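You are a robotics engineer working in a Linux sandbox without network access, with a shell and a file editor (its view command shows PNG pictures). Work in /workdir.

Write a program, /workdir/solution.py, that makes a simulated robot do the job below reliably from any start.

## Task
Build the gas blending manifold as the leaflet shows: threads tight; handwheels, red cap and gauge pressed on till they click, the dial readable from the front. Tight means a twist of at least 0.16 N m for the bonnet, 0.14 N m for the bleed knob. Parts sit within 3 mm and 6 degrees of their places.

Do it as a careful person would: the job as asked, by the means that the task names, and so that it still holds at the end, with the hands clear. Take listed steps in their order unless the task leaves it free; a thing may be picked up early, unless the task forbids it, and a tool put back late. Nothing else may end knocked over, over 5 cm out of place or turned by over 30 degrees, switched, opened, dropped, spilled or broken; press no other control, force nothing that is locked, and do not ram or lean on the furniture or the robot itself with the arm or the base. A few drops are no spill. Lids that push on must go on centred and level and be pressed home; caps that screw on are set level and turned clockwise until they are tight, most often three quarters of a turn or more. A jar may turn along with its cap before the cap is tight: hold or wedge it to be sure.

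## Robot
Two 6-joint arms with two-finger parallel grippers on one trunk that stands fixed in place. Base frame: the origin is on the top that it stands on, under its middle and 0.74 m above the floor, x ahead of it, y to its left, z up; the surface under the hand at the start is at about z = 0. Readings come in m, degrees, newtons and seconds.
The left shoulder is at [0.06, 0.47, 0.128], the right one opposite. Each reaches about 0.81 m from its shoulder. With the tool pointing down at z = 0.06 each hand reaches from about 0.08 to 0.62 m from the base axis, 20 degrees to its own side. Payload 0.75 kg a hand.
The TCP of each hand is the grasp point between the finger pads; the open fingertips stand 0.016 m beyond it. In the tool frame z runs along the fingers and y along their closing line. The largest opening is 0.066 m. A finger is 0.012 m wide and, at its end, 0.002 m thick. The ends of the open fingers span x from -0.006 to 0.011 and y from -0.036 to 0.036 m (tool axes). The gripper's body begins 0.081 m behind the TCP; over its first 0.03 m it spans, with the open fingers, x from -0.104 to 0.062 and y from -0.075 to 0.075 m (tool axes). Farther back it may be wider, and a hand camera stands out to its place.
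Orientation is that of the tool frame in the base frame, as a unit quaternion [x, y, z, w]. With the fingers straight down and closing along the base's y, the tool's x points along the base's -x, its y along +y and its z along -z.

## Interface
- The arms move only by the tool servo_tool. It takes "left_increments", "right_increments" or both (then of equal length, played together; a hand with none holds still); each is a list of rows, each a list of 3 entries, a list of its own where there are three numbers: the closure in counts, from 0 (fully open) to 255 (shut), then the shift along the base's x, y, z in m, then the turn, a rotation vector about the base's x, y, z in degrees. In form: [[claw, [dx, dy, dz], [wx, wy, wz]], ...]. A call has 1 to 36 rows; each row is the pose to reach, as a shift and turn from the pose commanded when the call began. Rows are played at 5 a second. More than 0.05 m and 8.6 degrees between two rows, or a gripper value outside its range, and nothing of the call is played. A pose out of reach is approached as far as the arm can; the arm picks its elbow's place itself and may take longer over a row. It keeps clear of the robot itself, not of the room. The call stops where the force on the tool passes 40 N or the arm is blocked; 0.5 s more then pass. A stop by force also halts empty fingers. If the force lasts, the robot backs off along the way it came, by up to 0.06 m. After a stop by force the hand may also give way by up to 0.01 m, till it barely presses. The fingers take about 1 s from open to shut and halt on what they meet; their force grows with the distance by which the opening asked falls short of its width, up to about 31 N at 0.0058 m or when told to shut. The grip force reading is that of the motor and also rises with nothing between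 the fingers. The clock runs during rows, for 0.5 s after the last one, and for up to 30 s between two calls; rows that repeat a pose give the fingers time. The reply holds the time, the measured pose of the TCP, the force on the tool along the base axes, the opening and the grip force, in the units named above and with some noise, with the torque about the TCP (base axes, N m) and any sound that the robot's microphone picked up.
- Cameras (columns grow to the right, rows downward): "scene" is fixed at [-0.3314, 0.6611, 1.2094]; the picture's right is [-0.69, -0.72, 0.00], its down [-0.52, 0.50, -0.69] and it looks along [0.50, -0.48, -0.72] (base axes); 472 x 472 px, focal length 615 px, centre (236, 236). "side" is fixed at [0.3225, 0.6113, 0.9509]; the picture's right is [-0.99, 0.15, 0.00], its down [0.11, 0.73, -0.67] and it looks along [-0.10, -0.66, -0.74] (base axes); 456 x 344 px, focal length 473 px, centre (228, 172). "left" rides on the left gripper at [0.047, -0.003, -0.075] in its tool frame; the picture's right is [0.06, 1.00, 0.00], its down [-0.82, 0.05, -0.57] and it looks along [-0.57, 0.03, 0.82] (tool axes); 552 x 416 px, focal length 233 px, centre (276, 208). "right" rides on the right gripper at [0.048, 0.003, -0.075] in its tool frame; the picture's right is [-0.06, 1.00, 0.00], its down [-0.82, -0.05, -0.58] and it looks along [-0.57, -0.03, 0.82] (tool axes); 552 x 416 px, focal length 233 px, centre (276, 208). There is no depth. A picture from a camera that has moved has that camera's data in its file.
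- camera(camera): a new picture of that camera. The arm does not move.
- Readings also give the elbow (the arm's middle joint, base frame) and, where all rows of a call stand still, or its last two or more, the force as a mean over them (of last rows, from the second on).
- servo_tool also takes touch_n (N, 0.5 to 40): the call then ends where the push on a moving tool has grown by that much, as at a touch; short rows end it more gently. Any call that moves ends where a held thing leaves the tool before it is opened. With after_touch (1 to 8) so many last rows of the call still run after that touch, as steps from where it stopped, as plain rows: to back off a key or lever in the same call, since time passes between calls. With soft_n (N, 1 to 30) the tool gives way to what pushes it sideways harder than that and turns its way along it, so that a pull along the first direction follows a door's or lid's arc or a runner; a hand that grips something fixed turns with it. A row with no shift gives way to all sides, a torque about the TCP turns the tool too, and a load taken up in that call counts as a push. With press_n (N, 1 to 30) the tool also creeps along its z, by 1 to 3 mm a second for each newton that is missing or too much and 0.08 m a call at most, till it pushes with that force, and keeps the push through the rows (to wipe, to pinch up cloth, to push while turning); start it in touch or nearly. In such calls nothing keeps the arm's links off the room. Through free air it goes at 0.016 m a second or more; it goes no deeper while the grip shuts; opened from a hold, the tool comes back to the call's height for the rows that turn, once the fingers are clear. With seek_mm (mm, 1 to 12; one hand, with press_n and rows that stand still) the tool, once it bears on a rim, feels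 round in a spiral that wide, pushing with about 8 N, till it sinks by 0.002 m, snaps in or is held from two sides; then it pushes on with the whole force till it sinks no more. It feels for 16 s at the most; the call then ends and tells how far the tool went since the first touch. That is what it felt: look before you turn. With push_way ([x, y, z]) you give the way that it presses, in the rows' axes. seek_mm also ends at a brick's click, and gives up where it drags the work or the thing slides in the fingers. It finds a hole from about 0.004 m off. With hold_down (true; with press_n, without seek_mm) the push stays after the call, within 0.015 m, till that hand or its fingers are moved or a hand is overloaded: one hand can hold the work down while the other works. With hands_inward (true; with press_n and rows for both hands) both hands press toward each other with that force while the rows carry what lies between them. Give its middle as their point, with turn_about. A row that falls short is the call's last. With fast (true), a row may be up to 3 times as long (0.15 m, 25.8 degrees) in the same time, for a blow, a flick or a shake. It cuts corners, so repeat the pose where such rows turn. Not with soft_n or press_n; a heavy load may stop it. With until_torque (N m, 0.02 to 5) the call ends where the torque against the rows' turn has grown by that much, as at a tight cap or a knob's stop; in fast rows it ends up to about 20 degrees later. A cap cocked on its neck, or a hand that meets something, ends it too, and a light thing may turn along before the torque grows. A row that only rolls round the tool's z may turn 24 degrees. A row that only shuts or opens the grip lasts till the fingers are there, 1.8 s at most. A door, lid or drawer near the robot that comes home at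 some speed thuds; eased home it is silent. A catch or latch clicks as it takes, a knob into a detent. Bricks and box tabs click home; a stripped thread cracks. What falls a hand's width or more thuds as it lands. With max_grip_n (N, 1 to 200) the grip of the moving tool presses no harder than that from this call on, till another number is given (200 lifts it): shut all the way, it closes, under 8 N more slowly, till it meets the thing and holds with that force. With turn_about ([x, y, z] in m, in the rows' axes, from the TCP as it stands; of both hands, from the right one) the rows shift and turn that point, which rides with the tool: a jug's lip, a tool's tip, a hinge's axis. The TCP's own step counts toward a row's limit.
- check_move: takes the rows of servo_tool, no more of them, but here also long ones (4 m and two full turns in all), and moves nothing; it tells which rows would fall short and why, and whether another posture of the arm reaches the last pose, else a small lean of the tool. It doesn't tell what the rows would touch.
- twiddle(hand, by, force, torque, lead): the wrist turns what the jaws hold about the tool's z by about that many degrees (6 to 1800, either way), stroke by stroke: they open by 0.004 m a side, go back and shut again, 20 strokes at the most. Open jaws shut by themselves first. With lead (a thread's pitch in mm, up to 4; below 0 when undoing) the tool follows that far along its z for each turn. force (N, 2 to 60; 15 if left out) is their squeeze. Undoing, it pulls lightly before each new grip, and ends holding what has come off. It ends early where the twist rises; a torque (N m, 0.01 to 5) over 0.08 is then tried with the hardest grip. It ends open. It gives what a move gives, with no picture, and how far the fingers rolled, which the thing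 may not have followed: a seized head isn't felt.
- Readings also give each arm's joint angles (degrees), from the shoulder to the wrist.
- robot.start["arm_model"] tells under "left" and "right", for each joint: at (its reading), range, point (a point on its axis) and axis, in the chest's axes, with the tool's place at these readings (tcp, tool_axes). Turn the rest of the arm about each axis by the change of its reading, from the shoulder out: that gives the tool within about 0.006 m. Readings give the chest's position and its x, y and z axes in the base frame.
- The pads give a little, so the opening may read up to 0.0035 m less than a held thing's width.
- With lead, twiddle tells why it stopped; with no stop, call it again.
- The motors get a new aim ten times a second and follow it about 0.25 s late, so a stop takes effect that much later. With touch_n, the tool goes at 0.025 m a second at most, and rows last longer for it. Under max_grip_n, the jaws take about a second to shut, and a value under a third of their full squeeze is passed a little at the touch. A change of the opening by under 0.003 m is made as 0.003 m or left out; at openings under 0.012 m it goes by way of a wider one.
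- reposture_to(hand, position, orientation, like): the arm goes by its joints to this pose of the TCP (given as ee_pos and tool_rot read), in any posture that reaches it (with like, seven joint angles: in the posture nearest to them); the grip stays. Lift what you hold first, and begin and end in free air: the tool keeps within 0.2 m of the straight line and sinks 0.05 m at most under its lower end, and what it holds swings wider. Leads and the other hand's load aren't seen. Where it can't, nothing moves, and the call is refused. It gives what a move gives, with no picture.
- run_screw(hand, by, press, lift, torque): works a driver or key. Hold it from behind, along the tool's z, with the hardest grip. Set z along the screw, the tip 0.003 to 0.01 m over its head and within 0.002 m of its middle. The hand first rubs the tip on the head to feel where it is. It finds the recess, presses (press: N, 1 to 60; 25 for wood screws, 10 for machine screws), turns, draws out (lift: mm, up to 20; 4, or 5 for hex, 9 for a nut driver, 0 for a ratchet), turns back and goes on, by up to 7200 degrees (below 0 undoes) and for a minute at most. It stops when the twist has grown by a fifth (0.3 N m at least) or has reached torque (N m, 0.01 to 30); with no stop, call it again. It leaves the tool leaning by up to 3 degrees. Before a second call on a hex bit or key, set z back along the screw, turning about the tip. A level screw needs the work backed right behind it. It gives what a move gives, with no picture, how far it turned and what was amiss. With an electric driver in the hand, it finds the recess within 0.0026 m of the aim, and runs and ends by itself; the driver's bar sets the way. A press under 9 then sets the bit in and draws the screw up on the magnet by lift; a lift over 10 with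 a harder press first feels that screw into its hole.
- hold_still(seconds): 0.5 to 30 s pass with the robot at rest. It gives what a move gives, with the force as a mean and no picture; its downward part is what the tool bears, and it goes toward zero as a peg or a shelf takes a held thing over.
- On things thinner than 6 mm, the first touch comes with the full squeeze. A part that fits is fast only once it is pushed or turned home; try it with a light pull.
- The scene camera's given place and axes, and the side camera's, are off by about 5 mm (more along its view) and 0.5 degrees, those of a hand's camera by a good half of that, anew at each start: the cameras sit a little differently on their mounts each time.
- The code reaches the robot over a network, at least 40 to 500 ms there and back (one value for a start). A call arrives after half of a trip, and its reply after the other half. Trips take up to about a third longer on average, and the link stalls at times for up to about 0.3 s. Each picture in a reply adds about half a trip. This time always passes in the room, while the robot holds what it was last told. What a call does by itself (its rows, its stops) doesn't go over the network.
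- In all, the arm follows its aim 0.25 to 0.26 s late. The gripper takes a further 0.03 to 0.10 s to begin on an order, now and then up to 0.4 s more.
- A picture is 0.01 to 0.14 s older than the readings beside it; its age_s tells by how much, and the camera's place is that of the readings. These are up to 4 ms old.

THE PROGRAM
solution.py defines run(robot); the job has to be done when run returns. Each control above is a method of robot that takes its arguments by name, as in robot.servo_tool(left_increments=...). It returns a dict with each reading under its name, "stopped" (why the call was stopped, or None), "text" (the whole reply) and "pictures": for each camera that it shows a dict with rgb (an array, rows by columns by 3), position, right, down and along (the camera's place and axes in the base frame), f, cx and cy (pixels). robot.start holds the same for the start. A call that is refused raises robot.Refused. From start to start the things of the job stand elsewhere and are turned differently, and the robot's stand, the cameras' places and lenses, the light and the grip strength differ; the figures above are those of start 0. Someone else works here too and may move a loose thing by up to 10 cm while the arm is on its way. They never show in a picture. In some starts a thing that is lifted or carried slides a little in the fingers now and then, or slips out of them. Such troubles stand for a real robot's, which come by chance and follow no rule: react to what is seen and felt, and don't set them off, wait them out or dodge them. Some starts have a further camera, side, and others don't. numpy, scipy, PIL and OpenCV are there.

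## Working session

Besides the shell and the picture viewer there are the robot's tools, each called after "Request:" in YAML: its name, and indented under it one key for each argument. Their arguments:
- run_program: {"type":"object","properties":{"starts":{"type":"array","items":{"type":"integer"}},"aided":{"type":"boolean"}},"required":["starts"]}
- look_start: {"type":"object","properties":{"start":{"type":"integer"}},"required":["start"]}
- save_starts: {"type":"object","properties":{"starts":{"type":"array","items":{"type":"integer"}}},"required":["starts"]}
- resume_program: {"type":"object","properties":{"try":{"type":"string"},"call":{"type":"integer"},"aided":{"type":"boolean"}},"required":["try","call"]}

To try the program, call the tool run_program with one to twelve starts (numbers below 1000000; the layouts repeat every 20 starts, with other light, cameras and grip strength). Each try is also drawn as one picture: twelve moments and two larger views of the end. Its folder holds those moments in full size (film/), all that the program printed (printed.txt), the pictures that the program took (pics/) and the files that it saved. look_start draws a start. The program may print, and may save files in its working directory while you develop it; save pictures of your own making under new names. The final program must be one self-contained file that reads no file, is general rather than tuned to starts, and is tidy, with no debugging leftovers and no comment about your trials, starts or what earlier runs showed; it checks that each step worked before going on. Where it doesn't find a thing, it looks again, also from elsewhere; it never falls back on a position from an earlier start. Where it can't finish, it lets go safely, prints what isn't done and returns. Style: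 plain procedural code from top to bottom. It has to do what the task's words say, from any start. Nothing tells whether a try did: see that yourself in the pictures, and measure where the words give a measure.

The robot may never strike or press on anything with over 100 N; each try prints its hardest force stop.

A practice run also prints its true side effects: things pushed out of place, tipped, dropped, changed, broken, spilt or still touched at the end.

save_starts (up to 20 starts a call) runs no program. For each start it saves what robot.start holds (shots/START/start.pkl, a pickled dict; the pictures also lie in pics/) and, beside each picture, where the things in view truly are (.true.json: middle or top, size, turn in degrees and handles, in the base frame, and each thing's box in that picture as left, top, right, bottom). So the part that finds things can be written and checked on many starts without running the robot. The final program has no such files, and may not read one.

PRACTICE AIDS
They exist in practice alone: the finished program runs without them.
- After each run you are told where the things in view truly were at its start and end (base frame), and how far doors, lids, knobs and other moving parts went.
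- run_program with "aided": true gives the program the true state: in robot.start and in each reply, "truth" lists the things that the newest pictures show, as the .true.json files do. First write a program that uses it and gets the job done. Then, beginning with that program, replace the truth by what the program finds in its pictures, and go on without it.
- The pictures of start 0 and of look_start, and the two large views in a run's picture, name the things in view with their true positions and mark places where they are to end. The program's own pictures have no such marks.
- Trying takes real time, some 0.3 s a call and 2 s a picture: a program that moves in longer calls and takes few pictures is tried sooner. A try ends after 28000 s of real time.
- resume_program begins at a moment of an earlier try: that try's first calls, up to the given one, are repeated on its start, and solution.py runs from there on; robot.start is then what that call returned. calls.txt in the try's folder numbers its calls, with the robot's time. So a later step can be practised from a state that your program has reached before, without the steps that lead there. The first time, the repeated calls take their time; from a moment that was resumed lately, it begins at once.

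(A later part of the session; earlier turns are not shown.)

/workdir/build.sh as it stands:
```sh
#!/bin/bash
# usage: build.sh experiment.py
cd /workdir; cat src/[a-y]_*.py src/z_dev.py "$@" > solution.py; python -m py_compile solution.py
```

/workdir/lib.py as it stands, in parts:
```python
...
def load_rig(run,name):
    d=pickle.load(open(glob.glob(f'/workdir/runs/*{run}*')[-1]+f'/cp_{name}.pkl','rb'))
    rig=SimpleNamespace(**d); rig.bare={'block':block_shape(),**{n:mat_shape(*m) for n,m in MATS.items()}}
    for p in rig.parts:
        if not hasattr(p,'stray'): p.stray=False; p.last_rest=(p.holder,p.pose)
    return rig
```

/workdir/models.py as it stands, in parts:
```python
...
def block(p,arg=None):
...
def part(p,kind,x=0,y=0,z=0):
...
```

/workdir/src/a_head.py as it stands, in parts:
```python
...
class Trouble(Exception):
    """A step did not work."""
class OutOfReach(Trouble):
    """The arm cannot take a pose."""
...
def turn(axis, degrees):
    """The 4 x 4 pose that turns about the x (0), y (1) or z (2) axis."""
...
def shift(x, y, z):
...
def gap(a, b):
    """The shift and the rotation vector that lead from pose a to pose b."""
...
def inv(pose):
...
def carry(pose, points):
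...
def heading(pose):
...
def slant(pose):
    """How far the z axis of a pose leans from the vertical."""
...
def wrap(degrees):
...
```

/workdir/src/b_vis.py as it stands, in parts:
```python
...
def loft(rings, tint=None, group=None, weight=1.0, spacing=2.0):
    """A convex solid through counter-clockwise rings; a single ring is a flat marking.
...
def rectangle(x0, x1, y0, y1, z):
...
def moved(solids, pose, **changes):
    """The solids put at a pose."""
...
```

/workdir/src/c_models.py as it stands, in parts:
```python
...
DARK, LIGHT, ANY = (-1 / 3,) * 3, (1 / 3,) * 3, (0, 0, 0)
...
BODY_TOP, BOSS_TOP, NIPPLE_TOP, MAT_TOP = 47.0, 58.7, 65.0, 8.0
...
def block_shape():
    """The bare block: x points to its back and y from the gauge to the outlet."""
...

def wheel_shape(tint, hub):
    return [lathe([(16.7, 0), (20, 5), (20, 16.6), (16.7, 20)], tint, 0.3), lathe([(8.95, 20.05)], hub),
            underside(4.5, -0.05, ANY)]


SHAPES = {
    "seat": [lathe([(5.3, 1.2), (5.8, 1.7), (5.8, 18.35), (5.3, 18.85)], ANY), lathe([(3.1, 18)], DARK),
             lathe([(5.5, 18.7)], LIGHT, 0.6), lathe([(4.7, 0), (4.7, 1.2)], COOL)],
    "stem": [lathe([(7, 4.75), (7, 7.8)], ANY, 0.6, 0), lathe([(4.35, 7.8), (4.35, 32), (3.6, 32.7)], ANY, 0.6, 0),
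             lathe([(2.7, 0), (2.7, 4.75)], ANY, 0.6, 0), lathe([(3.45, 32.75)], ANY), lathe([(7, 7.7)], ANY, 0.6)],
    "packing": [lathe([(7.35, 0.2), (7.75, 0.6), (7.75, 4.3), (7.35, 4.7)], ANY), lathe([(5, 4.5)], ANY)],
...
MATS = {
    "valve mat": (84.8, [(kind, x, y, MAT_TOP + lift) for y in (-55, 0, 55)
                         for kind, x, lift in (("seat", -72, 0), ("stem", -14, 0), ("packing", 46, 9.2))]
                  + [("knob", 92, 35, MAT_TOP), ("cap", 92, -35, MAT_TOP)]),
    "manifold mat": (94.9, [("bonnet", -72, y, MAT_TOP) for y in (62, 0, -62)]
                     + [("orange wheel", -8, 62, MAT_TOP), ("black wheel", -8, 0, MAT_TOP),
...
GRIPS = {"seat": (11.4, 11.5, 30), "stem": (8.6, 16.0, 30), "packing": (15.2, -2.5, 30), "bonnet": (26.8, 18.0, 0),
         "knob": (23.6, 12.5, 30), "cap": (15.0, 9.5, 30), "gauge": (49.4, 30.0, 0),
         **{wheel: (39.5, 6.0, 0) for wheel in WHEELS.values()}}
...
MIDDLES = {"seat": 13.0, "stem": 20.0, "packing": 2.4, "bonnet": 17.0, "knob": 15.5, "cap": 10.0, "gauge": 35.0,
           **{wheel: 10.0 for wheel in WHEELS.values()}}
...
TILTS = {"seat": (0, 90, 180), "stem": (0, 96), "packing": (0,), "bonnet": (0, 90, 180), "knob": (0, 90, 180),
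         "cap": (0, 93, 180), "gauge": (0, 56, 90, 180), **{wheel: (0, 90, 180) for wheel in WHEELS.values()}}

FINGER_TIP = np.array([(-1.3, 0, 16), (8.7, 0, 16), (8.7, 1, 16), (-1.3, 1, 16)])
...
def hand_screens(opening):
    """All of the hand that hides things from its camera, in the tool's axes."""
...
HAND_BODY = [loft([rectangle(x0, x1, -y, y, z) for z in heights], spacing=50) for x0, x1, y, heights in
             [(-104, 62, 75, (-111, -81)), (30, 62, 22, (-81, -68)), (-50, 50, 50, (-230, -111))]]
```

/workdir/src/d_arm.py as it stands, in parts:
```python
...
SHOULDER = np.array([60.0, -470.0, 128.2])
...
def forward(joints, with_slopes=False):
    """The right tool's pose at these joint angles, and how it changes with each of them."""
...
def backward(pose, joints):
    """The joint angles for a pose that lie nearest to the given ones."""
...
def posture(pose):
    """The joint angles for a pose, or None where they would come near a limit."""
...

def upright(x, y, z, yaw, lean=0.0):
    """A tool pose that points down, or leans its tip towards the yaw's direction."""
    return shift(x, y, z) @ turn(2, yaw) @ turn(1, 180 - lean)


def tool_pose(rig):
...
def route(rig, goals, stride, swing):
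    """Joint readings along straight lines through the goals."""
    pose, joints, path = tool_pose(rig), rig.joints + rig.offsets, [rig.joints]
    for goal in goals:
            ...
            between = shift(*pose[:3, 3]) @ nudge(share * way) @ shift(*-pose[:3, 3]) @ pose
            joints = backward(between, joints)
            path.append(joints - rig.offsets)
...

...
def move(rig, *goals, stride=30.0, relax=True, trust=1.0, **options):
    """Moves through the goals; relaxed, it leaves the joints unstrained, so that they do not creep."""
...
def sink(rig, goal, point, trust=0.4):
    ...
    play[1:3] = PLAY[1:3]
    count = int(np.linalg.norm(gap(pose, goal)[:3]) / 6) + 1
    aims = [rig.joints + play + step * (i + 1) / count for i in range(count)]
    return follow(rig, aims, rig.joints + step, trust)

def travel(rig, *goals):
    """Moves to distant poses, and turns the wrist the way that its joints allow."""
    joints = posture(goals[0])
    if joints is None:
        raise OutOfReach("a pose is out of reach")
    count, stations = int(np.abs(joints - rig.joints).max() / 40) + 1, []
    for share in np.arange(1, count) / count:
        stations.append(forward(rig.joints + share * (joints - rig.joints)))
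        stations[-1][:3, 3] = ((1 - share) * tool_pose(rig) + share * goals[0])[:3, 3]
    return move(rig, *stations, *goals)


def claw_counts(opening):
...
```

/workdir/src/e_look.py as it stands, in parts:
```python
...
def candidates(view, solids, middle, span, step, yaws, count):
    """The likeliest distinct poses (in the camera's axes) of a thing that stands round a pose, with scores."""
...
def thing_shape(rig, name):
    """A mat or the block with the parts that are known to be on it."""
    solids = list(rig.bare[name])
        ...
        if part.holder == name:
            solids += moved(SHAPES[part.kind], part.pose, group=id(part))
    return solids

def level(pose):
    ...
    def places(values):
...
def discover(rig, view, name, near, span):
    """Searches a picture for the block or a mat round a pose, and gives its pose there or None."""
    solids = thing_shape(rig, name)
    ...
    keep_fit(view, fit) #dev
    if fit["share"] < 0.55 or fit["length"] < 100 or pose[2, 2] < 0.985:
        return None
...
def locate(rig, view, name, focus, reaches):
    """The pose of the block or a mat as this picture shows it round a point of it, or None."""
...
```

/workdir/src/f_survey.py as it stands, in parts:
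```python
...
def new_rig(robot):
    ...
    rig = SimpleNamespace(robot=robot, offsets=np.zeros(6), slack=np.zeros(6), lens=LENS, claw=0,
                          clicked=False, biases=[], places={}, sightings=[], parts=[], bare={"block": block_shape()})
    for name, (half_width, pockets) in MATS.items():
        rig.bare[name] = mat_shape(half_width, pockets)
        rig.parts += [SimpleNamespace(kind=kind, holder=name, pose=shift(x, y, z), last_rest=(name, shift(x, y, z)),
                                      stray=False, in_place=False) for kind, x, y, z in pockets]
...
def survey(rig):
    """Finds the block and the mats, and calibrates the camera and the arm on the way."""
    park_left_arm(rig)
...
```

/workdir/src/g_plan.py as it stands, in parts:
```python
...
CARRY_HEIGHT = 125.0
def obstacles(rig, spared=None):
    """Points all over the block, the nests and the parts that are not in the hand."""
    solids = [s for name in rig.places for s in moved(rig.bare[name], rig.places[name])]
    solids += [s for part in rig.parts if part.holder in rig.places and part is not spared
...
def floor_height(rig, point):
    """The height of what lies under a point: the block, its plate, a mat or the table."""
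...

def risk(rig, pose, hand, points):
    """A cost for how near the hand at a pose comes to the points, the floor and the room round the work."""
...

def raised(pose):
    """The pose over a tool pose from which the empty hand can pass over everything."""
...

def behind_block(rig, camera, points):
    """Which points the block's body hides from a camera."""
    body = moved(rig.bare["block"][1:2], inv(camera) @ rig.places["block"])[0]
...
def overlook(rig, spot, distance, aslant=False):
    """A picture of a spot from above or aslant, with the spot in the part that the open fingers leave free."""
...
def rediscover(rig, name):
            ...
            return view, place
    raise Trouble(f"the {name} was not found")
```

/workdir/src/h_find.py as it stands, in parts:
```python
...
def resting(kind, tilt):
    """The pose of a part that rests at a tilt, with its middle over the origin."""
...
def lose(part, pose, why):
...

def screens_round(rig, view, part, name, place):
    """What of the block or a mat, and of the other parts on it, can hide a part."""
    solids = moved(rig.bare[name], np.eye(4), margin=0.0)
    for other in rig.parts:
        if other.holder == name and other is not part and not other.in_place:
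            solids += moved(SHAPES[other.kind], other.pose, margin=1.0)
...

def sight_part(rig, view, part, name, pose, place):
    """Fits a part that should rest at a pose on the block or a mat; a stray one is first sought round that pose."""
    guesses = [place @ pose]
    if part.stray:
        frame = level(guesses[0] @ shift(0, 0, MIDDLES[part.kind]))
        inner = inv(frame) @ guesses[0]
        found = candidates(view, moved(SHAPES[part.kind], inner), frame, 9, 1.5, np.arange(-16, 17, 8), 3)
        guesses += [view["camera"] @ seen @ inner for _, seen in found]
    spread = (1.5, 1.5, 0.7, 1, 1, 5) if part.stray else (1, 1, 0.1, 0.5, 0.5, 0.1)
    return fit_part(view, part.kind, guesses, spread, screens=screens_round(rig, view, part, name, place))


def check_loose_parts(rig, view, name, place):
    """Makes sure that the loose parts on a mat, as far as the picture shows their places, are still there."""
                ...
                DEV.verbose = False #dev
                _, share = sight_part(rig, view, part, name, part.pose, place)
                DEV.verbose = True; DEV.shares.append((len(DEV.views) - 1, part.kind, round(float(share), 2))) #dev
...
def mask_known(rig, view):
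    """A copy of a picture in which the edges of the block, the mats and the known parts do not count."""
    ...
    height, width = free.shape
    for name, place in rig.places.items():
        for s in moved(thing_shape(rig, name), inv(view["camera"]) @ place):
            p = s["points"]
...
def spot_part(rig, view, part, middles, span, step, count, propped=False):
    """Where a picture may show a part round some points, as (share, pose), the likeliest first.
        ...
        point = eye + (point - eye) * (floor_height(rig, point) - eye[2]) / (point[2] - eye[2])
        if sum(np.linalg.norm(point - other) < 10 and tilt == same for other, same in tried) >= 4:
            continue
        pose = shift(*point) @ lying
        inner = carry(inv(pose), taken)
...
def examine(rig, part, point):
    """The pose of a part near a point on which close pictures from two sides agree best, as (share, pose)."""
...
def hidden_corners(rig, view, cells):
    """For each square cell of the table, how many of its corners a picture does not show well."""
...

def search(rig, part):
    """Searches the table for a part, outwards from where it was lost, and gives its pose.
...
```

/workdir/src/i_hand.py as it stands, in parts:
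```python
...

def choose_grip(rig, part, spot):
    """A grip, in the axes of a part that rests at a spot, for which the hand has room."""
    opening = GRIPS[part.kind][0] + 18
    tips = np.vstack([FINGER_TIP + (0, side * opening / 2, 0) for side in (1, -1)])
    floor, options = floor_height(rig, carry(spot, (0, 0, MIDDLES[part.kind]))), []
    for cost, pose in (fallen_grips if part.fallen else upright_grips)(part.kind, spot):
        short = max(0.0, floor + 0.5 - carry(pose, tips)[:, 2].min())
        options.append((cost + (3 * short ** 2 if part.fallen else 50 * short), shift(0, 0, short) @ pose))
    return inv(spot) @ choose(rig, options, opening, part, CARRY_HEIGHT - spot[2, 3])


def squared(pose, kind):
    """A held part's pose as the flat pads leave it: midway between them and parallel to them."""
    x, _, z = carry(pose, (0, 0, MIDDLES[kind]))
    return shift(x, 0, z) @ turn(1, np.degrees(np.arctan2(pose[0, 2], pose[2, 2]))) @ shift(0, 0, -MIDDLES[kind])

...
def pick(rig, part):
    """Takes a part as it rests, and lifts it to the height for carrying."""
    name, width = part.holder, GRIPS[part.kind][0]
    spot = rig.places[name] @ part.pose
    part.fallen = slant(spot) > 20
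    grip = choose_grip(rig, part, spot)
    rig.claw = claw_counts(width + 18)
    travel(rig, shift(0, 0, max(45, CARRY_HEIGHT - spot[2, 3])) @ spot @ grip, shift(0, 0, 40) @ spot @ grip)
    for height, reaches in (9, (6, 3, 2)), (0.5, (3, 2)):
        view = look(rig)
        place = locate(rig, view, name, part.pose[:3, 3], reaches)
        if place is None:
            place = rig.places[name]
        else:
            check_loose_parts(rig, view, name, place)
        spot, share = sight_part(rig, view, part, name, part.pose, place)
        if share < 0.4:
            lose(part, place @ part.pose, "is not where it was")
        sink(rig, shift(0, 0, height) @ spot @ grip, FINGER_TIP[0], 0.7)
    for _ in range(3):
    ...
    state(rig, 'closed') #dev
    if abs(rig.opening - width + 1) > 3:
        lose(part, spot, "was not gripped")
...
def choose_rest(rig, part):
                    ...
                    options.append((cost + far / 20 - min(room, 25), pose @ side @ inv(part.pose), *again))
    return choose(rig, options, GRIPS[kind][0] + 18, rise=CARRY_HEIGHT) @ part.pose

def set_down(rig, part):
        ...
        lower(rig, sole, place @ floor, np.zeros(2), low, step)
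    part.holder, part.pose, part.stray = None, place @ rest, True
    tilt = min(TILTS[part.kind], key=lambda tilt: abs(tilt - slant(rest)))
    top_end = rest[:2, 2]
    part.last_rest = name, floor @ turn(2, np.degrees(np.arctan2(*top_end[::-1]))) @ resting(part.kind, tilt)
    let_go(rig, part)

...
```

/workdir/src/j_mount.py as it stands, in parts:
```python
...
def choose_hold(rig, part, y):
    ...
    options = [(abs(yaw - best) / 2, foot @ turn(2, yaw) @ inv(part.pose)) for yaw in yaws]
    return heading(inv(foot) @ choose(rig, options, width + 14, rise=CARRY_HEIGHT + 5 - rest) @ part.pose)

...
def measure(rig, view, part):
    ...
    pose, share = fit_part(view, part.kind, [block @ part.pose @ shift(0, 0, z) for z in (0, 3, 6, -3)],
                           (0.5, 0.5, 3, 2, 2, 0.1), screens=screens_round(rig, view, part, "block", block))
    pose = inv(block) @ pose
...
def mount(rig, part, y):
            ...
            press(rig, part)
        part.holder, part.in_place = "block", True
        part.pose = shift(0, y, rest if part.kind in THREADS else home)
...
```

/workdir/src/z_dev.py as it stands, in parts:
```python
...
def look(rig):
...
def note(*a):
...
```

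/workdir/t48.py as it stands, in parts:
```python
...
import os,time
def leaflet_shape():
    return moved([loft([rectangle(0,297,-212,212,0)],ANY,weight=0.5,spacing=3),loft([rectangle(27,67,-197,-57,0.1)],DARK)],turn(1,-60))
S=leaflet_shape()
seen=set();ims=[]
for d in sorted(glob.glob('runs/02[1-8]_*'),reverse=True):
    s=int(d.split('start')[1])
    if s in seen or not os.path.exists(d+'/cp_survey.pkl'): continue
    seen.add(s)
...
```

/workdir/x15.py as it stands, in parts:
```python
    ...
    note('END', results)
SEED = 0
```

View /workdir/v/a.png

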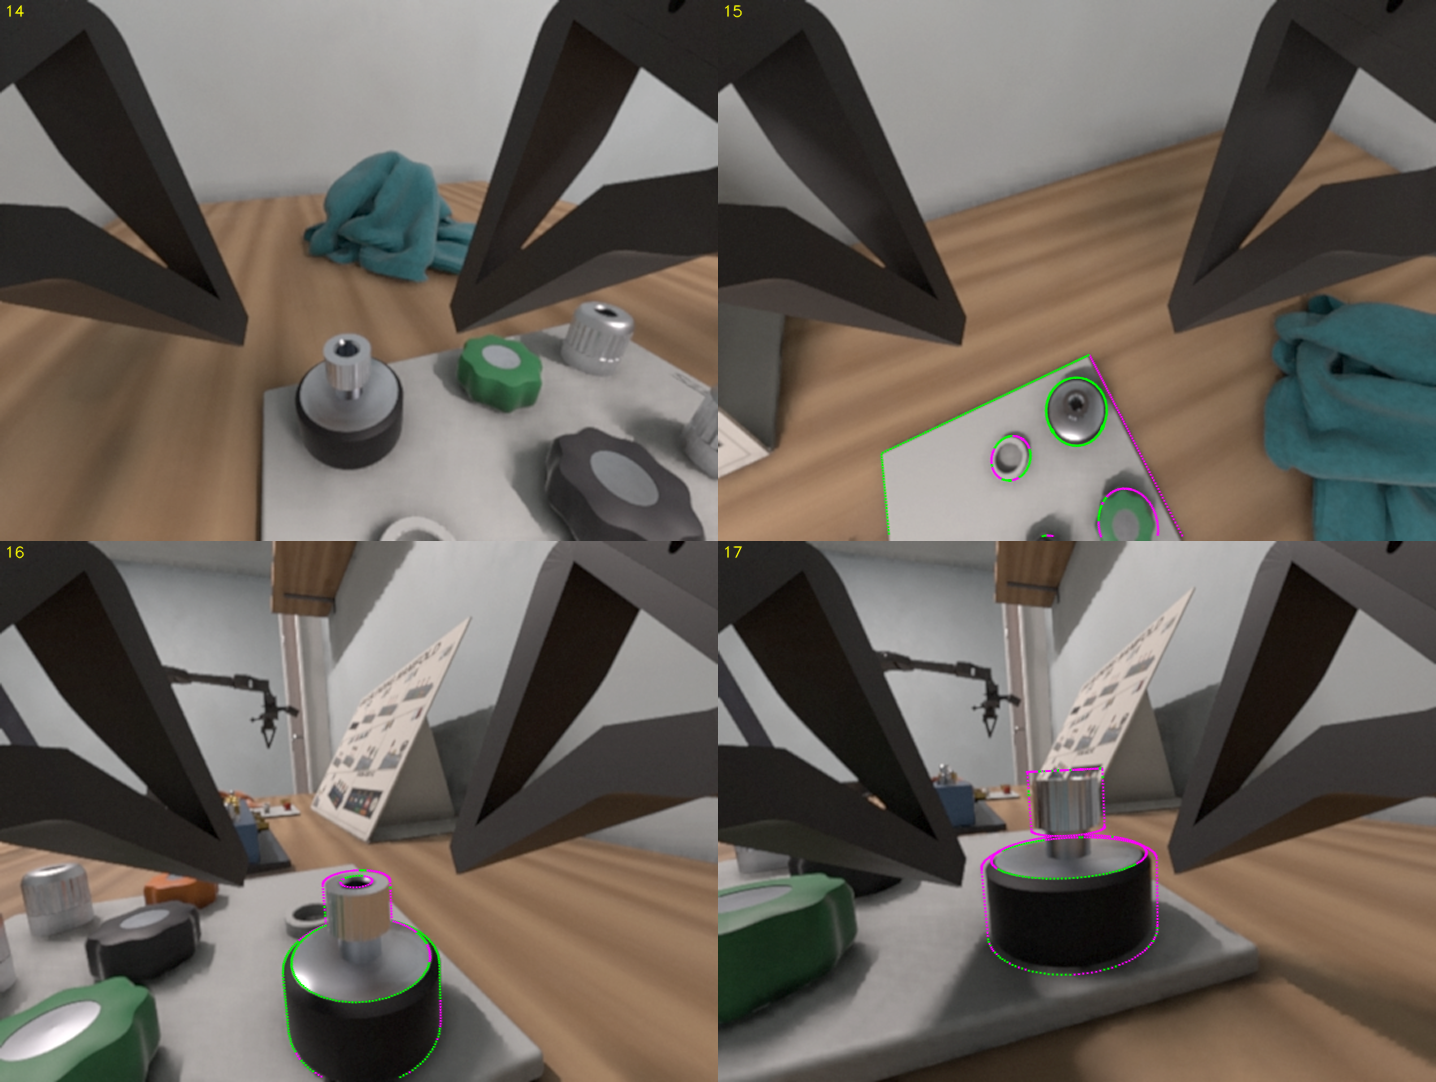

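```bash
cd /workdir && cp -r src src_028 && grep -h "chose" runs/025_*/dev.txt runs/026_*/dev.txt | grep -v "risk 0 " | cut -c1-120 | head -20; python - <<'E'
import re
def sub(f,a,b,n=1):
    s=open(f).read(); assert s.count(a)>=1,(f,a); assert n==0 or s.count(a)==n,(f,a,s.count(a)); open(f,'w').write(s.replace(a,b))
C,D,E_,F,G,H,I,J,K=[f'src/{n}.py' for n in 'c_models d_arm e_look f_survey g_plan h_find i_hand j_mount k_run'.split()]
sub(C,'''def wheel_shape(tint, hub):''','''def leaflet_shape():
    """The leaflet with the room that its stand takes, and its dark panel; x points back from its lower edge."""
    return [loft([rectangle(0, 195, -212, 212, 0), rectangle(148.5, 195, -212, 212, 257.2)], ANY, weight=0.5, spacing=3),
            *moved([loft([rectangle(27, 67, -197, -57, 0.1)], DARK)], turn(1, -60))]


def wheel_shape(tint, hub):''')
sub(C,'"gauge": (0, 56, 90, 180)','"gauge": (0, 60, 90, 180)')
sub(C,'''             [(-104, 62, 75, (-111, -81)), (30, 62, 22, (-81, -68)), (-50, 50, 50, (-230, -111))]]
''','''             [(-104, 62, 75, (-111, -81)), (30, 62, 22, (-81, -68)), (-50, 50, 50, (-230, -111))]]
HAND_POINTS = np.vstack([s["points"] for s in hand_screens(66)[:2] + HAND_BODY])
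''')
sub(D,'''def upright(x, y, z, yaw, lean=0.0):''','''def within_reach(pose):
    """A tool pose, drawn in towards the shoulder if the arm cannot stretch so far."""
    x, y, z = carry(pose, (0, 0, -200)) - SHOULDER
    excess = max(0.0, 1 - np.sqrt((603 ** 2 - z ** 2) / (x ** 2 + y ** 2)))
    return shift(-excess * x, -excess * y, 0) @ pose


def upright(x, y, z, yaw, lean=0.0):''')
sub(D,'joints = backward(between, joints)','joints = backward(within_reach(between), joints)')
sub(D,'''    count = int(np.linalg.norm(gap(pose, goal)[:3]) / 6) + 1
''','''    count = int(np.linalg.norm(gap(pose, goal).reshape(2, 3), axis=1).max() / 6) + 1
''')
sub(D,'''def travel(rig, *goals):
    """Moves to distant poses, and turns the wrist the way that its joints allow."""
    joints = posture(goals[0])
    if joints is None:
        raise OutOfReach("a pose is out of reach")
    count, stations = int(np.abs(joints - rig.joints).max() / 40) + 1, []
    for share in np.arange(1, count) / count:
        stations.append(forward(rig.joints + share * (joints - rig.joints)))
        stations[-1][:3, 3] = ((1 - share) * tool_pose(rig) + share * goals[0])[:3, 3]
    return move(rig, *stations, *goals)
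''','''def leaflet_room(rig, points):
    """How far the nearest of some points is from the leaflet (below zero inside it)."""
    if "leaflet" not in rig.places:
        return np.inf
    stand = rig.bare["leaflet"][0]
    return (carry(inv(rig.places["leaflet"]), points) @ stand["normals"].T - stand["offsets"]).max(-1).min()


def travel(rig, *goals):
    """Moves to distant poses in front of the leaflet, and turns the wrist the way that its joints allow."""
    joints, stations = posture(goals[0]), []
    if joints is None:
        raise OutOfReach("a pose is out of reach")
    way = gap(tool_pose(rig), goals[0])[:3]
    count = int(max(np.abs(joints - rig.joints).max() / 40, np.linalg.norm(way) / 120)) + 1
    for share in np.arange(1, count) / count:
        station = forward(rig.joints + share * (joints - rig.joints))
        station[:3, 3] = tool_pose(rig)[:3, 3] + share * way
        while leaflet_room(rig, carry(station, HAND_POINTS)) < 20:
            station[0, 3] -= 10
        stations.append(station)
    return move(rig, *stations, *goals)
''')
sub(E_,'''    """A mat or the block with the parts that are known to be on it."""''','''    """A mat or the block with the parts that are known to be on it; stray ones only hide the rest."""''')
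sub(E_,'''            solids += moved(SHAPES[part.kind], part.pose, group=id(part))
''','''            solids += [dict(s, group=id(part), tint=None if part.stray else s["tint"])
                       for s in moved(SHAPES[part.kind], part.pose)]
''')
sub(E_,'''    """Searches a picture for the block or a mat round a pose, and gives its pose there or None."""''','''    """Searches a picture for the block, a mat or the leaflet round a pose, and gives its pose there or None."""''')
sub(E_,'''    if fit["share"] < 0.55 or fit["length"] < 100 or pose[2, 2] < 0.985:''','''    if fit["share"] < (0.8 if name == "leaflet" else 0.55) or fit["length"] < 100 or pose[2, 2] < 0.985:''')
sub(F,'''                          clicked=False, biases=[], places={}, sightings=[], parts=[], bare={"block": block_shape()})''','''                          clicked=False, biases=[], places={}, sightings=[], parts=[],
                          bare={"block": block_shape(), "leaflet": leaflet_shape()})''')
sub(F,'last_rest=(name, shift(x, y, z))','pocket=(name, shift(x, y, z))')
sub(F,'''    """Finds the block and the mats, and calibrates''','''    """Finds the block, the mats and the leaflet, and calibrates''')
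sub(F,'''            raise Trouble(f"the {name} was not found")
''','''            raise Trouble(f"the {name} was not found")
    for y in 0, -110, 110:
        over = shift(block[0, 3], block[1, 3] + y, 0)
        move(rig, over @ upright(0, 0, 260, 0, 10))
        if discover(rig, look(rig), "leaflet", over @ shift(160, 0, 0), 130) is not None:
            break
    note('leaflet', y, gap(np.eye(4), rig.places.get('leaflet', np.eye(4)))) #dev
''')
s=open(G).read()
a=s.index('def risk(');b=s.index('def raised(')
s=s[:a]+'''def hand_room(rig, pose, hand, points):
    """How near the hand at a pose comes to the points, the floor or the leaflet."""
    points = carry(inv(pose), points)
    body = carry(pose, np.vstack([s["points"] for s in HAND_BODY]))
    lowest = body[body[:, 2].argmin()]
    return min(*[(points @ s["normals"].T - s["offsets"]).max(1).min() for s in hand],
               lowest[2] - min(floor_height(rig, lowest), MAT_TOP) - 3,
               leaflet_room(rig, carry(pose, HAND_POINTS)) - 12)


def overreach(rig, pose):
    """How far the hand at a pose sticks out in front of the work or behind it, where the trunk and the wall are."""
    points, middle = carry(pose, HAND_POINTS), np.mean([rig.places[name][0, 3] for name in MATS])
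    return max(0.0, (np.abs(points[:, 0] - middle) - 0.4 * points[:, 2]).max() - 160)


def choose(rig, options, opening, spared=None, rise=0.0, room=0.0):
    """Of options that are a cost and tool poses, the cheapest whose poses have room and are in reach, also raised."""
    points, hand, best, least = obstacles(rig, spared), hand_screens(opening) + HAND_BODY, None, np.inf
    for option in sorted(options, key=lambda option: option[0]):
        cost, *poses = option
        if cost < least and all(posture(shift(0, 0, z) @ pose) is not None for pose in poses for z in (0, rise)):
            clear = min(hand_room(rig, pose, hand, points) for pose in poses)
            outside = max(overreach(rig, pose) for pose in poses)
            cost += 30 * max(0.0, 2 - clear) + 2 * outside
            if cost < least and clear > room and outside < 100:
                best, least = option, cost
    if best is None:
        raise OutOfReach("no pose of the hand reaches there")
    note('  chose', round(least), 'of which risk', round(least - best[0]), 'at', best[1][:3, 3], 'yaw', round(wrap(heading(best[1] @ turn(2, 90)) - 90)), 'lean', round(np.degrees(np.arctan2(-best[1][2, 0], -best[1][2, 2]))), posture(best[1]).round(), opening) #dev
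    return best[1]


'''+s[b:]
open(G,'w').write(s)
sub(G,'''for name in rig.places for s in moved(rig.bare[name], rig.places[name])]''','''for name in ("block", *MATS) for s in moved(rig.bare[name], rig.places[name])]''')
sub(G,'''def behind_block(rig, camera, points):
    """Which points the block's body hides from a camera."""''','''def behind_block(rig, camera, points):
    """Which points the block's body hides from a camera."""''')
sub(H,'''    guesses = [place @ pose]
    if part.stray:
        frame = level(guesses[0] @ shift(0, 0, MIDDLES[part.kind]))
        inner = inv(frame) @ guesses[0]
        found = candidates(view, moved(SHAPES[part.kind], inner), frame, 9, 1.5, np.arange(-16, 17, 8), 3)
        guesses += [view["camera"] @ seen @ inner for _, seen in found]
    spread = (1.5, 1.5, 0.7, 1, 1, 5) if part.stray else (1, 1, 0.1, 0.5, 0.5, 0.1)
''','''    guesses, spread = [place @ pose], (1, 1, 0.1, 0.5, 0.5, 0.1)
    if part.stray:
        lying = 20 < slant(pose) < 160
        frame = level(guesses[0] @ shift(0, 0, MIDDLES[part.kind]))
        inner, yaws = inv(frame) @ guesses[0], range(-16, 17, 8) if lying else [0]
        guesses += [view["camera"] @ seen @ inner
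                    for _, seen in candidates(view, moved(SHAPES[part.kind], inner), frame, 9, 1.5, yaws, 3)]
        spread = (1.5, 1.5, 0.7, 1, 1, 5 if lying else 0.1)
''')
sub(H,'def sight_part(rig, view, part, name, pose, place):\n    """Fits a part that should rest at a pose on the block or a mat; a stray one is first sought round that pose."""\n    guesses, spread = [place @ pose]','def sight_part(rig, view, part, place):\n    """Fits a part where it should rest on a mat that is seen at a place; a stray one is first sought round there."""\n    guesses, spread = [place @ part.pose]')
sub(H,'lying = 20 < slant(pose) < 160','lying = 20 < slant(part.pose) < 160')
sub(H,'screens=screens_round(rig, view, part, name, place))\n\n\ndef check_loose','screens=screens_round(rig, view, part, place))\n\n\ndef check_loose')
sub(H,'''def screens_round(rig, view, part, name, place):
    """What of the block or a mat, and of the other parts on it, can hide a part."""
    solids = moved(rig.bare[name], np.eye(4), margin=0.0)
    for other in rig.parts:
        if other.holder == name and''','''def screens_round(rig, view, part, place):
    """What of the block or the mat that a part is on, and of the other parts there, can hide it."""
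    solids = moved(rig.bare[part.holder], np.eye(4), margin=0.0)
    for other in rig.parts:
        if other.holder == part.holder and''')
sub(H,'screens_round(rig, view, part, name, place)','screens_round(rig, view, part, place)')
sub(H,'sight_part(rig, view, part, name, part.pose, place)','sight_part(rig, view, part, place)')
sub(J,'screens_round(rig, view, part, "block", block)','screens_round(rig, view, part, block)')
sub(H,'''    for name, place in rig.places.items():
        for s in moved(thing_shape(rig, name), inv(view["camera"]) @ place):''','''    for name in "block", *MATS:
        for s in moved(thing_shape(rig, name), inv(view["camera"]) @ rig.places[name]):''')
sub(H,'''        if sum(np.linalg.norm(point - other) < 10 and tilt == same for other, same in tried) >= 4:
            continue
''','''        if leaflet_room(rig, point + (0, 0, 3)) < 0:
            continue
        if sum(np.linalg.norm(point - other) < 10 and tilt == same for other, same in tried) >= 4:
            continue
''')
s=open(H).read()
a=s.index('def search(')
s=s[:a]+'''def likely_spots(rig, view, part, cells):
    """The few distinct points in some cells where a picture most likely shows a part, resting flat or propped up."""
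    for propped in False, True:
        points = []
        for share, pose in spot_part(rig, view, part, cells, 30, 3.0, 60, propped):
            point = carry(pose, (0, 0, MIDDLES[part.kind]))
            if share > 0.38 and len(points) < 3 and all(np.linalg.norm(point - other) > 15 for other in points):
                points.append(point)
                yield point


def search(rig, part):
    """Searches the table for a part, outwards from where it was lost, and gives its pose.

    The longer the search has lasted, the less clear a sighting it settles for.
    """
    lost = part.pose[:3, 3] * (1, 1, 0)
    middle = np.mean([rig.places[name][:3, 3] for name in MATS], axis=0)
    cells = [middle + (x, y, 0) for x in range(-240, 241, 60) for y in range(-540, 541, 60)]
    cells = [cell for cell in cells if leaflet_room(rig, cell + (-30, 0, 3)) > 0]
    cells = np.array([lost] + sorted(cells, key=lambda cell: np.linalg.norm(cell - lost)))
    checked, best, needed = [], (0.0, None), 0.62
    while len(cells):
        hidden = np.minimum(np.arange(len(cells)), 1)
        with suppress(OutOfReach):
            view = mask_known(rig, overlook(rig, cells[0], 290))
            hidden *= hidden_corners(rig, view, cells)
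            for point in likely_spots(rig, view, part, cells[hidden < 3]):
                if all(np.linalg.norm(point - other) > 15 for other in checked):
                    checked.append(point)
                    with suppress(OutOfReach):
                        best = max(best, examine(rig, part, point), key=lambda hit: hit[0])
                if best[0] > needed:
                    return best[1]
            needed = max(0.5, needed - 0.04)
        cells = cells[hidden > 0]
    if best[0] < 0.45:
        raise Trouble(f"the {part.kind} was not found")
    return best[1]


def find(rig, part):
    """Finds a lost part: in its pocket, or else anywhere on the table."""
    name, pocket = part.pocket
    view = overlook(rig, carry(rig.places[name] @ pocket, (0, 0, MIDDLES[part.kind])), 160)
    place = locate(rig, view, name, pocket[:3, 3], (6, 3, 2))
    place = rig.places[name] if place is None else place
    pose, share = sight_part(rig, view, SimpleNamespace(kind=part.kind, holder=name, pose=pocket, stray=False), place)
    part.stray = share < 0.55
    if part.stray:
        pose = search(rig, part)
        name = min(MATS, key=lambda mat: np.linalg.norm((rig.places[mat] - pose)[:3, 3]))
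        place = rig.places[name]
    part.holder, part.pose = name, inv(place) @ pose
'''
open(H,'w').write(s)
s=open(I).read()
a=s.index('def choose_grip(');b=s.index('def squared(')
s=s[:a]+'''def choose_grip(rig, part, spot):
    """The fingers' opening and a grip, in the axes of a part that rests at a spot, for which the hand has room."""
    floor = floor_height(rig, carry(spot, (0, 0, MIDDLES[part.kind])))
    for spare, room in (18, 0.5), (9, 0), (8, -6):
        opening, options = GRIPS[part.kind][0] + spare, []
        tips = np.vstack([FINGER_TIP + (0, side * opening / 2, 0) for side in (1, -1)])
        for cost, pose in (fallen_grips if part.fallen else upright_grips)(part.kind, spot):
            short = max(0.0, floor + 0.5 - carry(pose, tips)[:, 2].min())
            options.append((cost + (3 * short ** 2 if part.fallen else 50 * short), shift(0, 0, short) @ pose))
        with suppress(OutOfReach):
            return opening, inv(spot) @ choose(rig, options, opening, part, CARRY_HEIGHT - spot[2, 3], room)
    lose(part, spot, "lies where the hand cannot get at it")


'''+s[b:]
open(I,'w').write(s)
sub(I,'''    name, width = part.holder, GRIPS[part.kind][0]
    spot = rig.places[name] @ part.pose
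    part.fallen = slant(spot) > 20
    grip = choose_grip(rig, part, spot)
    rig.claw = claw_counts(width + 18)
''','''    name, place = part.holder, rig.places[part.holder]
    spot = place @ part.pose
    part.fallen = slant(spot) > 20
    opening, grip = choose_grip(rig, part, spot)
    rig.claw = claw_counts(opening)
''')
sub(I,'''        place = locate(rig, view, name, part.pose[:3, 3], reaches)
        if place is None:
            place = rig.places[name]
        else:
            check_loose_parts(rig, view, name, place)
        spot, share = sight_part(rig, view, part, name, part.pose, place)
        if share < 0.4:
            lose(part, place @ part.pose, "is not where it was")
''','''        seen = locate(rig, view, name, part.pose[:3, 3], reaches)
        if seen is not None:
            place = seen
            check_loose_parts(rig, view, name, place)
        spot, share = sight_part(rig, view, part, place)
        if share < 0.4:
            lose(part, place @ part.pose, "is not where it was")
        if part.stray:
            part.pose = inv(place) @ spot
''')
sub(I,'if abs(rig.opening - width + 1) > 3:','if abs(rig.opening - GRIPS[part.kind][0] + 1) > 3:')
sub(I,'''    part.holder, part.pose, part.stray = None, place @ rest, True
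    tilt = min(TILTS[part.kind], key=lambda tilt: abs(tilt - slant(rest)))
    top_end = rest[:2, 2]
    part.last_rest = name, floor @ turn(2, np.degrees(np.arctan2(*top_end[::-1]))) @ resting(part.kind, tilt)
''','''    part.holder, part.pose = None, place @ floor
''')
sub(I,'return choose(rig, options, GRIPS[kind][0] + 18, rise=CARRY_HEIGHT) @ part.pose','return choose(rig, options, GRIPS[kind][0] + 18, rise=CARRY_HEIGHT, room=-4) @ part.pose')
sub(J,'choose(rig, options, width + 14, rise=CARRY_HEIGHT + 5 - rest)','choose(rig, options, width + 14, None, CARRY_HEIGHT + 5 - rest, -np.inf)')
sub(J,'part.holder, part.in_place = "block", True','part.holder, part.in_place, part.stray = "block", True, False')
sub('lib.py',"rig.bare={'block':block_shape(),","rig.bare={'block':block_shape(),'leaflet':leaflet_shape(),")
E
./build.sh x15.py && grep -n "last_rest" src/*
```

```text
[12 v5]   chose 0 yaw 69 lean 30 room 4.9
[20 v8]   chose 0 yaw 29 lean 30 room 3.2
[35 v12]   chose 0 yaw 71 lean 30 room 4.9
[44 v15]   chose 0 yaw 29 lean 30 room 2.6
[64 v19]   chose 0 yaw 73 lean 30 room 4.9
[73 v22]   chose 0 yaw 29 lean 31 room 2.9
[88 v26]   chose 0 yaw 63 lean 30 room 7.3
[97 v29]   chose 0 yaw 29 lean 30 room 7.6
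[110 v33]   chose 0 yaw 66 lean 30 room 7.3
[118 v36]   chose 0 yaw 29 lean 30 room 9.2
[131 v40]   chose 0 yaw 68 lean 30 room 7.3
[139 v43]   chose 0 yaw 29 lean 30 room 7.6
[152 v47]   chose 0 yaw 58 lean 30 room 3.8
[160 v50]   chose 0 yaw 29 lean 30 room 7.2
[176 v54]   chose 0 yaw 61 lean 30 room 9.8
[184 v57]   chose 0 yaw 29 lean 30 room 7.2
[201 v61]   chose 0 yaw 63 lean 30 room 9.8
[209 v64]   chose 0 yaw 29 lean 30 room 7.1
[227 v68]   chose 0 yaw 0 lean 0 room 17.7
[235 v71]   chose 0 yaw -226 lean 0 room 11.5
```

```bash
cd /workdir && sed -i 's/spread = (1.5, 1.5, 0.7, 1, 1, 5 if lying else 0.1)/spread = (1.5, 1.5, 1.2, 1, 1, 5 if lying else 0.1)/' src/h_find.py && sed -i "s/^SEED = 0/SEED = 1/; s/^PLAN = .*/PLAN = ['gauge', 'gauge', 'gauge', 'gauge', 'cap']/" x15.py && ./build.sh x15.py
```

```text
(no output)
```

Request:
run_program:
  starts: [15,12,3,9]

```text
start 15: the program ran to its end; ended at 1095 s after 416 calls; force stops 0; side effects: none; picture: runs/029_start15/film.png
truly, at the start (base frame, m): manifold block middle [0.306, -0.238, 0.033], turned -92.0 degrees; valve seat middle [0.248, 0.1, 0.017], turned -90.0 degrees; valve stem middle [0.306, 0.1, 0.024], turned -90.0 degrees; stem packing middle [0.366, 0.1, 0.02], turned -90.0 degrees; valve seat middle [0.248, 0.045, 0.017], turned -90.0 degrees; valve stem middle [0.306, 0.045, 0.024], turned -90.0 degrees; stem packing middle [0.366, 0.045, 0.02], turned -90.0 degrees; valve seat middle [0.248, -0.01, 0.017], turned -90.0 degrees; valve stem middle [0.306, -0.01, 0.024], turned -90.0 degrees; stem packing middle [0.366, -0.01, 0.02], turned -90.0 degrees; bonnet middle [0.248, -0.473, 0.025], turned -90.0 degrees; black handwheel middle [0.312, -0.535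, 0.018], turned -90.0 degrees; bonnet middle [0.248, -0.535, 0.025], turned -90.0 degrees; green handwheel middle [0.312, -0.597, 0.018], turned -90.0 degrees; bonnet middle [0.248, -0.597, 0.025], turned -90.0 degrees; orange handwheel middle [0.312, -0.473, 0.018], turned -90.0 degrees
truly, at the end (base frame, m): manifold block middle [0.306, -0.238, 0.033], turned -92.0 degrees; valve seat middle [0.248, 0.1, 0.017], turned -90.0 degrees; valve stem middle [0.306, 0.1, 0.024], turned -90.0 degrees; stem packing middle [0.366, 0.1, 0.02], turned -90.0 degrees; valve seat middle [0.248, 0.045, 0.017], turned -90.0 degrees; valve stem middle [0.306, 0.045, 0.024], turned -90.0 degrees; stem packing middle [0.366, 0.045, 0.02], turned -90.0 degrees; valve seat middle [0.248, -0.01, 0.017], turned -90.0 degrees; valve stem middle [0.306, -0.01, 0.024], turned -90.0 degrees; stem packing middle [0.366, -0.01, 0.02], turned -90.0 degrees; bonnet middle [0.248, -0.473, 0.025], turned -90.0 degrees; black handwheel middle [0.304, -0.535, 0.018], turned -89.0 degrees; bonnet middle [0.248, -0.535, 0.025], turned -90.0 degrees; green handwheel middle [0.312, -0.597, 0.018], turned -90.0 degrees; bonnet middle [0.248, -0.597, 0.025], turned -90.0 degrees; orange handwheel middle [0.312, -0.473, 0.018], turned -90.0 degrees
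[416 v134] END [('gauge', 'ok', 324), ('gauge', 'ok', 70), ('gauge', 'ok', 272), ('gauge', 'ok', 312), ('cap', 'ok', 78)] real time 1998

start 12: the program ran to its end; ended at 1187 s after 463 calls; force stops 0; side effects: none; picture: runs/029_start12/film.png
truly, at the start (base frame, m): manifold block middle [0.343, -0.242, 0.033], turned -84.0 degrees; valve seat middle [0.248, 0.1, 0.017], turned -90.0 degrees; valve stem middle [0.306, 0.1, 0.024], turned -90.0 degrees; stem packing middle [0.366, 0.1, 0.02], turned -90.0 degrees; valve seat middle [0.248, 0.045, 0.017], turned -90.0 degrees; valve stem middle [0.306, 0.045, 0.024], turned -90.0 degrees; stem packing middle [0.366, 0.045, 0.02], turned -90.0 degrees; valve seat middle [0.248, -0.01, 0.017], turned -90.0 degrees; valve stem middle [0.306, -0.01, 0.024], turned -90.0 degrees; stem packing middle [0.366, -0.01, 0.02], turned -90.0 degrees; bonnet middle [0.248, -0.473, 0.025], turned -90.0 degrees; black handwheel middle [0.312, -0.535, 0.018], turned -90.0 degrees; bonnet middle [0.248, -0.535, 0.025], turned -90.0 degrees; green handwheel middle [0.312, -0.597, 0.018], turned -90.0 degrees; bonnet middle [0.248, -0.597, 0.025], turned -90.0 degrees; orange handwheel middle [0.312, -0.473, 0.018], turned -90.0 degrees
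truly, at the end (base frame, m): manifold block middle [0.343, -0.242, 0.033], turned -84.0 degrees; valve seat middle [0.248, 0.1, 0.017], turned -90.0 degrees; valve stem middle [0.306, 0.1, 0.024], turned -90.0 degrees; stem packing middle [0.366, 0.1, 0.02], turned -90.0 degrees; valve seat middle [0.248, 0.045, 0.017], turned -90.0 degrees; valve stem middle [0.306, 0.045, 0.024], turned -90.0 degrees; stem packing middle [0.366, 0.045, 0.02], turned -90.0 degrees; valve seat middle [0.248, -0.01, 0.017], turned -90.0 degrees; valve stem middle [0.306, -0.01, 0.024], turned -90.0 degrees; stem packing middle [0.366, -0.01, 0.02], turned -90.0 degrees; bonnet middle [0.253, -0.475, 0.025], turned -89.0 degrees; black handwheel middle [0.318, -0.537, 0.018], turned -89.0 degrees; bonnet middle [0.254, -0.537, 0.025], turned -89.0 degrees; green handwheel middle [0.318, -0.598, 0.018], turned -89.0 degrees; bonnet middle [0.254, -0.599, 0.025], turned -89.0 degrees; orange handwheel middle [0.317, -0.475, 0.018], turned -89.0 degrees
[463 v147] END [('gauge', 'ok', 290), ('gauge', 'ok', 70), ('gauge', 'ok', 354), ('gauge', 'ok', 119), ('cap', 'ok', 320)] real time 2088

start 3: the program ran to its end; ended at 1366 s after 516 calls; force stops 0; side effects: none; picture: runs/029_start3/film.png
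truly, at the start (base frame, m): manifold block middle [0.316, -0.244, 0.033], turned -77.0 degrees; valve seat middle [0.248, 0.1, 0.017], turned -90.0 degrees; valve stem middle [0.306, 0.1, 0.024], turned -90.0 degrees; stem packing middle [0.366, 0.1, 0.02], turned -90.0 degrees; valve seat middle [0.248, 0.045, 0.017], turned -90.0 degrees; valve stem middle [0.306, 0.045, 0.024], turned -90.0 degrees; stem packing middle [0.366, 0.045, 0.02], turned -90.0 degrees; valve seat middle [0.248, -0.01, 0.017], turned -90.0 degrees; valve stem middle [0.306, -0.01, 0.024], turned -90.0 degrees; stem packing middle [0.366, -0.01, 0.02], turned -90.0 degrees; bonnet middle [0.248, -0.473, 0.025], turned -90.0 degrees; black handwheel middle [0.312, -0.535, 0.018], turned -90.0 degrees; bonnet middle [0.248, -0.535, 0.025], turned -90.0 degrees; green handwheel middle [0.312, -0.597, 0.018], turned -90.0 degrees; bonnet middle [0.248, -0.597, 0.025], turned -90.0 degrees; orange handwheel middle [0.312, -0.473, 0.018], turned -90.0 degrees
truly, at the end (base frame, m): manifold block middle [0.316, -0.244, 0.033], turned -77.0 degrees; valve seat middle [0.248, 0.1, 0.017], turned -90.0 degrees; valve stem middle [0.306, 0.1, 0.024], turned -90.0 degrees; stem packing middle [0.366, 0.1, 0.02], turned -90.0 degrees; valve seat middle [0.248, 0.045, 0.017], turned -90.0 degrees; valve stem middle [0.306, 0.045, 0.024], turned -90.0 degrees; stem packing middle [0.366, 0.045, 0.02], turned -90.0 degrees; valve seat middle [0.248, -0.01, 0.017], turned -90.0 degrees; valve stem middle [0.306, -0.01, 0.024], turned -90.0 degrees; stem packing middle [0.366, -0.01, 0.02], turned -90.0 degrees; bonnet middle [0.241, -0.472, 0.025], turned -95.0 degrees; black handwheel middle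 [0.312, -0.545, 0.018], turned -90.0 degrees; bonnet middle [0.248, -0.535, 0.025], turned -90.0 degrees; green handwheel middle [0.312, -0.597, 0.018], turned -90.0 degrees; bonnet middle [0.248, -0.597, 0.025], turned -90.0 degrees; orange handwheel middle [0.27, -0.487, 0.018], turned -122.0 degrees
[516 v168] END [('gauge', 'ok', 186), ('gauge', 'ok', 683), ('gauge', 'ok', 64), ('gauge', 'ok', 173), ('cap', 'ok', 226)] real time 2575

start 9: the program ran to its end; ended at 7997 s after 1472 calls; force stops 0; side effects: none; picture: runs/029_start9/film.png
truly, at the start (base frame, m): manifold block middle [0.323, -0.247, 0.033], turned -85.0 degrees; valve seat middle [0.248, 0.1, 0.017], turned -90.0 degrees; valve stem middle [0.306, 0.1, 0.024], turned -90.0 degrees; stem packing middle [0.366, 0.1, 0.02], turned -90.0 degrees; valve seat middle [0.248, 0.045, 0.017], turned -90.0 degrees; valve stem middle [0.306, 0.045, 0.024], turned -90.0 degrees; stem packing middle [0.366, 0.045, 0.02], turned -90.0 degrees; valve seat middle [0.248, -0.01, 0.017], turned -90.0 degrees; valve stem middle [0.306, -0.01, 0.024], turned -90.0 degrees; stem packing middle [0.366, -0.01, 0.02], turned -90.0 degrees; bonnet middle [0.248, -0.473, 0.025], turned -90.0 degrees; black handwheel middle [0.312, -0.535, 0.018], turned -90.0 degrees; bonnet middle [0.248, -0.535, 0.025], turned -90.0 degrees; green handwheel middle [0.312, -0.597, 0.018], turned -90.0 degrees; bonnet middle [0.248, -0.597, 0.025], turned -90.0 degrees; orange handwheel middle [0.312, -0.473, 0.018], turned -90.0 degrees
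truly, at the end (base frame, m): manifold block middle [0.323, -0.247, 0.033], turned -85.0 degrees; valve seat middle [0.248, 0.1, 0.017], turned -90.0 degrees; valve stem middle [0.306, 0.1, 0.024], turned -90.0 degrees; stem packing middle [0.366, 0.1, 0.02], turned -90.0 degrees; valve seat middle [0.248, 0.045, 0.017], turned -90.0 degrees; valve stem middle [0.306, 0.045, 0.024], turned -90.0 degrees; stem packing middle [0.366, 0.045, 0.02], turned -90.0 degrees; valve seat middle [0.248, -0.01, 0.017], turned -90.0 degrees; valve stem middle [0.292, 0.003, 0.014], turned -138.0 degrees; stem packing middle [0.366, -0.01, 0.02], turned -96.0 degrees; bonnet middle [0.248, -0.473, 0.025], turned -90.0 degrees; black handwheel middle [0.312, -0.535, 0.018], turned -90.0 degrees; bonnet middle [0.248, -0.535, 0.025], turned -90.0 degrees; green handwheel middle [0.312, -0.597, 0.018], turned -90.0 degrees; bonnet middle [0.248, -0.597, 0.025], turned -90.0 degrees; orange handwheel middle [0.312, -0.473, 0.018], turned -90.0 degrees
solution.py:275: RuntimeWarning: invalid value encountered in divide
  return np.concatenate(scores) / line["weights"].sum()
[1472 v572] END [('gauge', 'FAIL the gauge could not be mounted', 7335), ('cap', 'ok', 625)] real time 14414
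```

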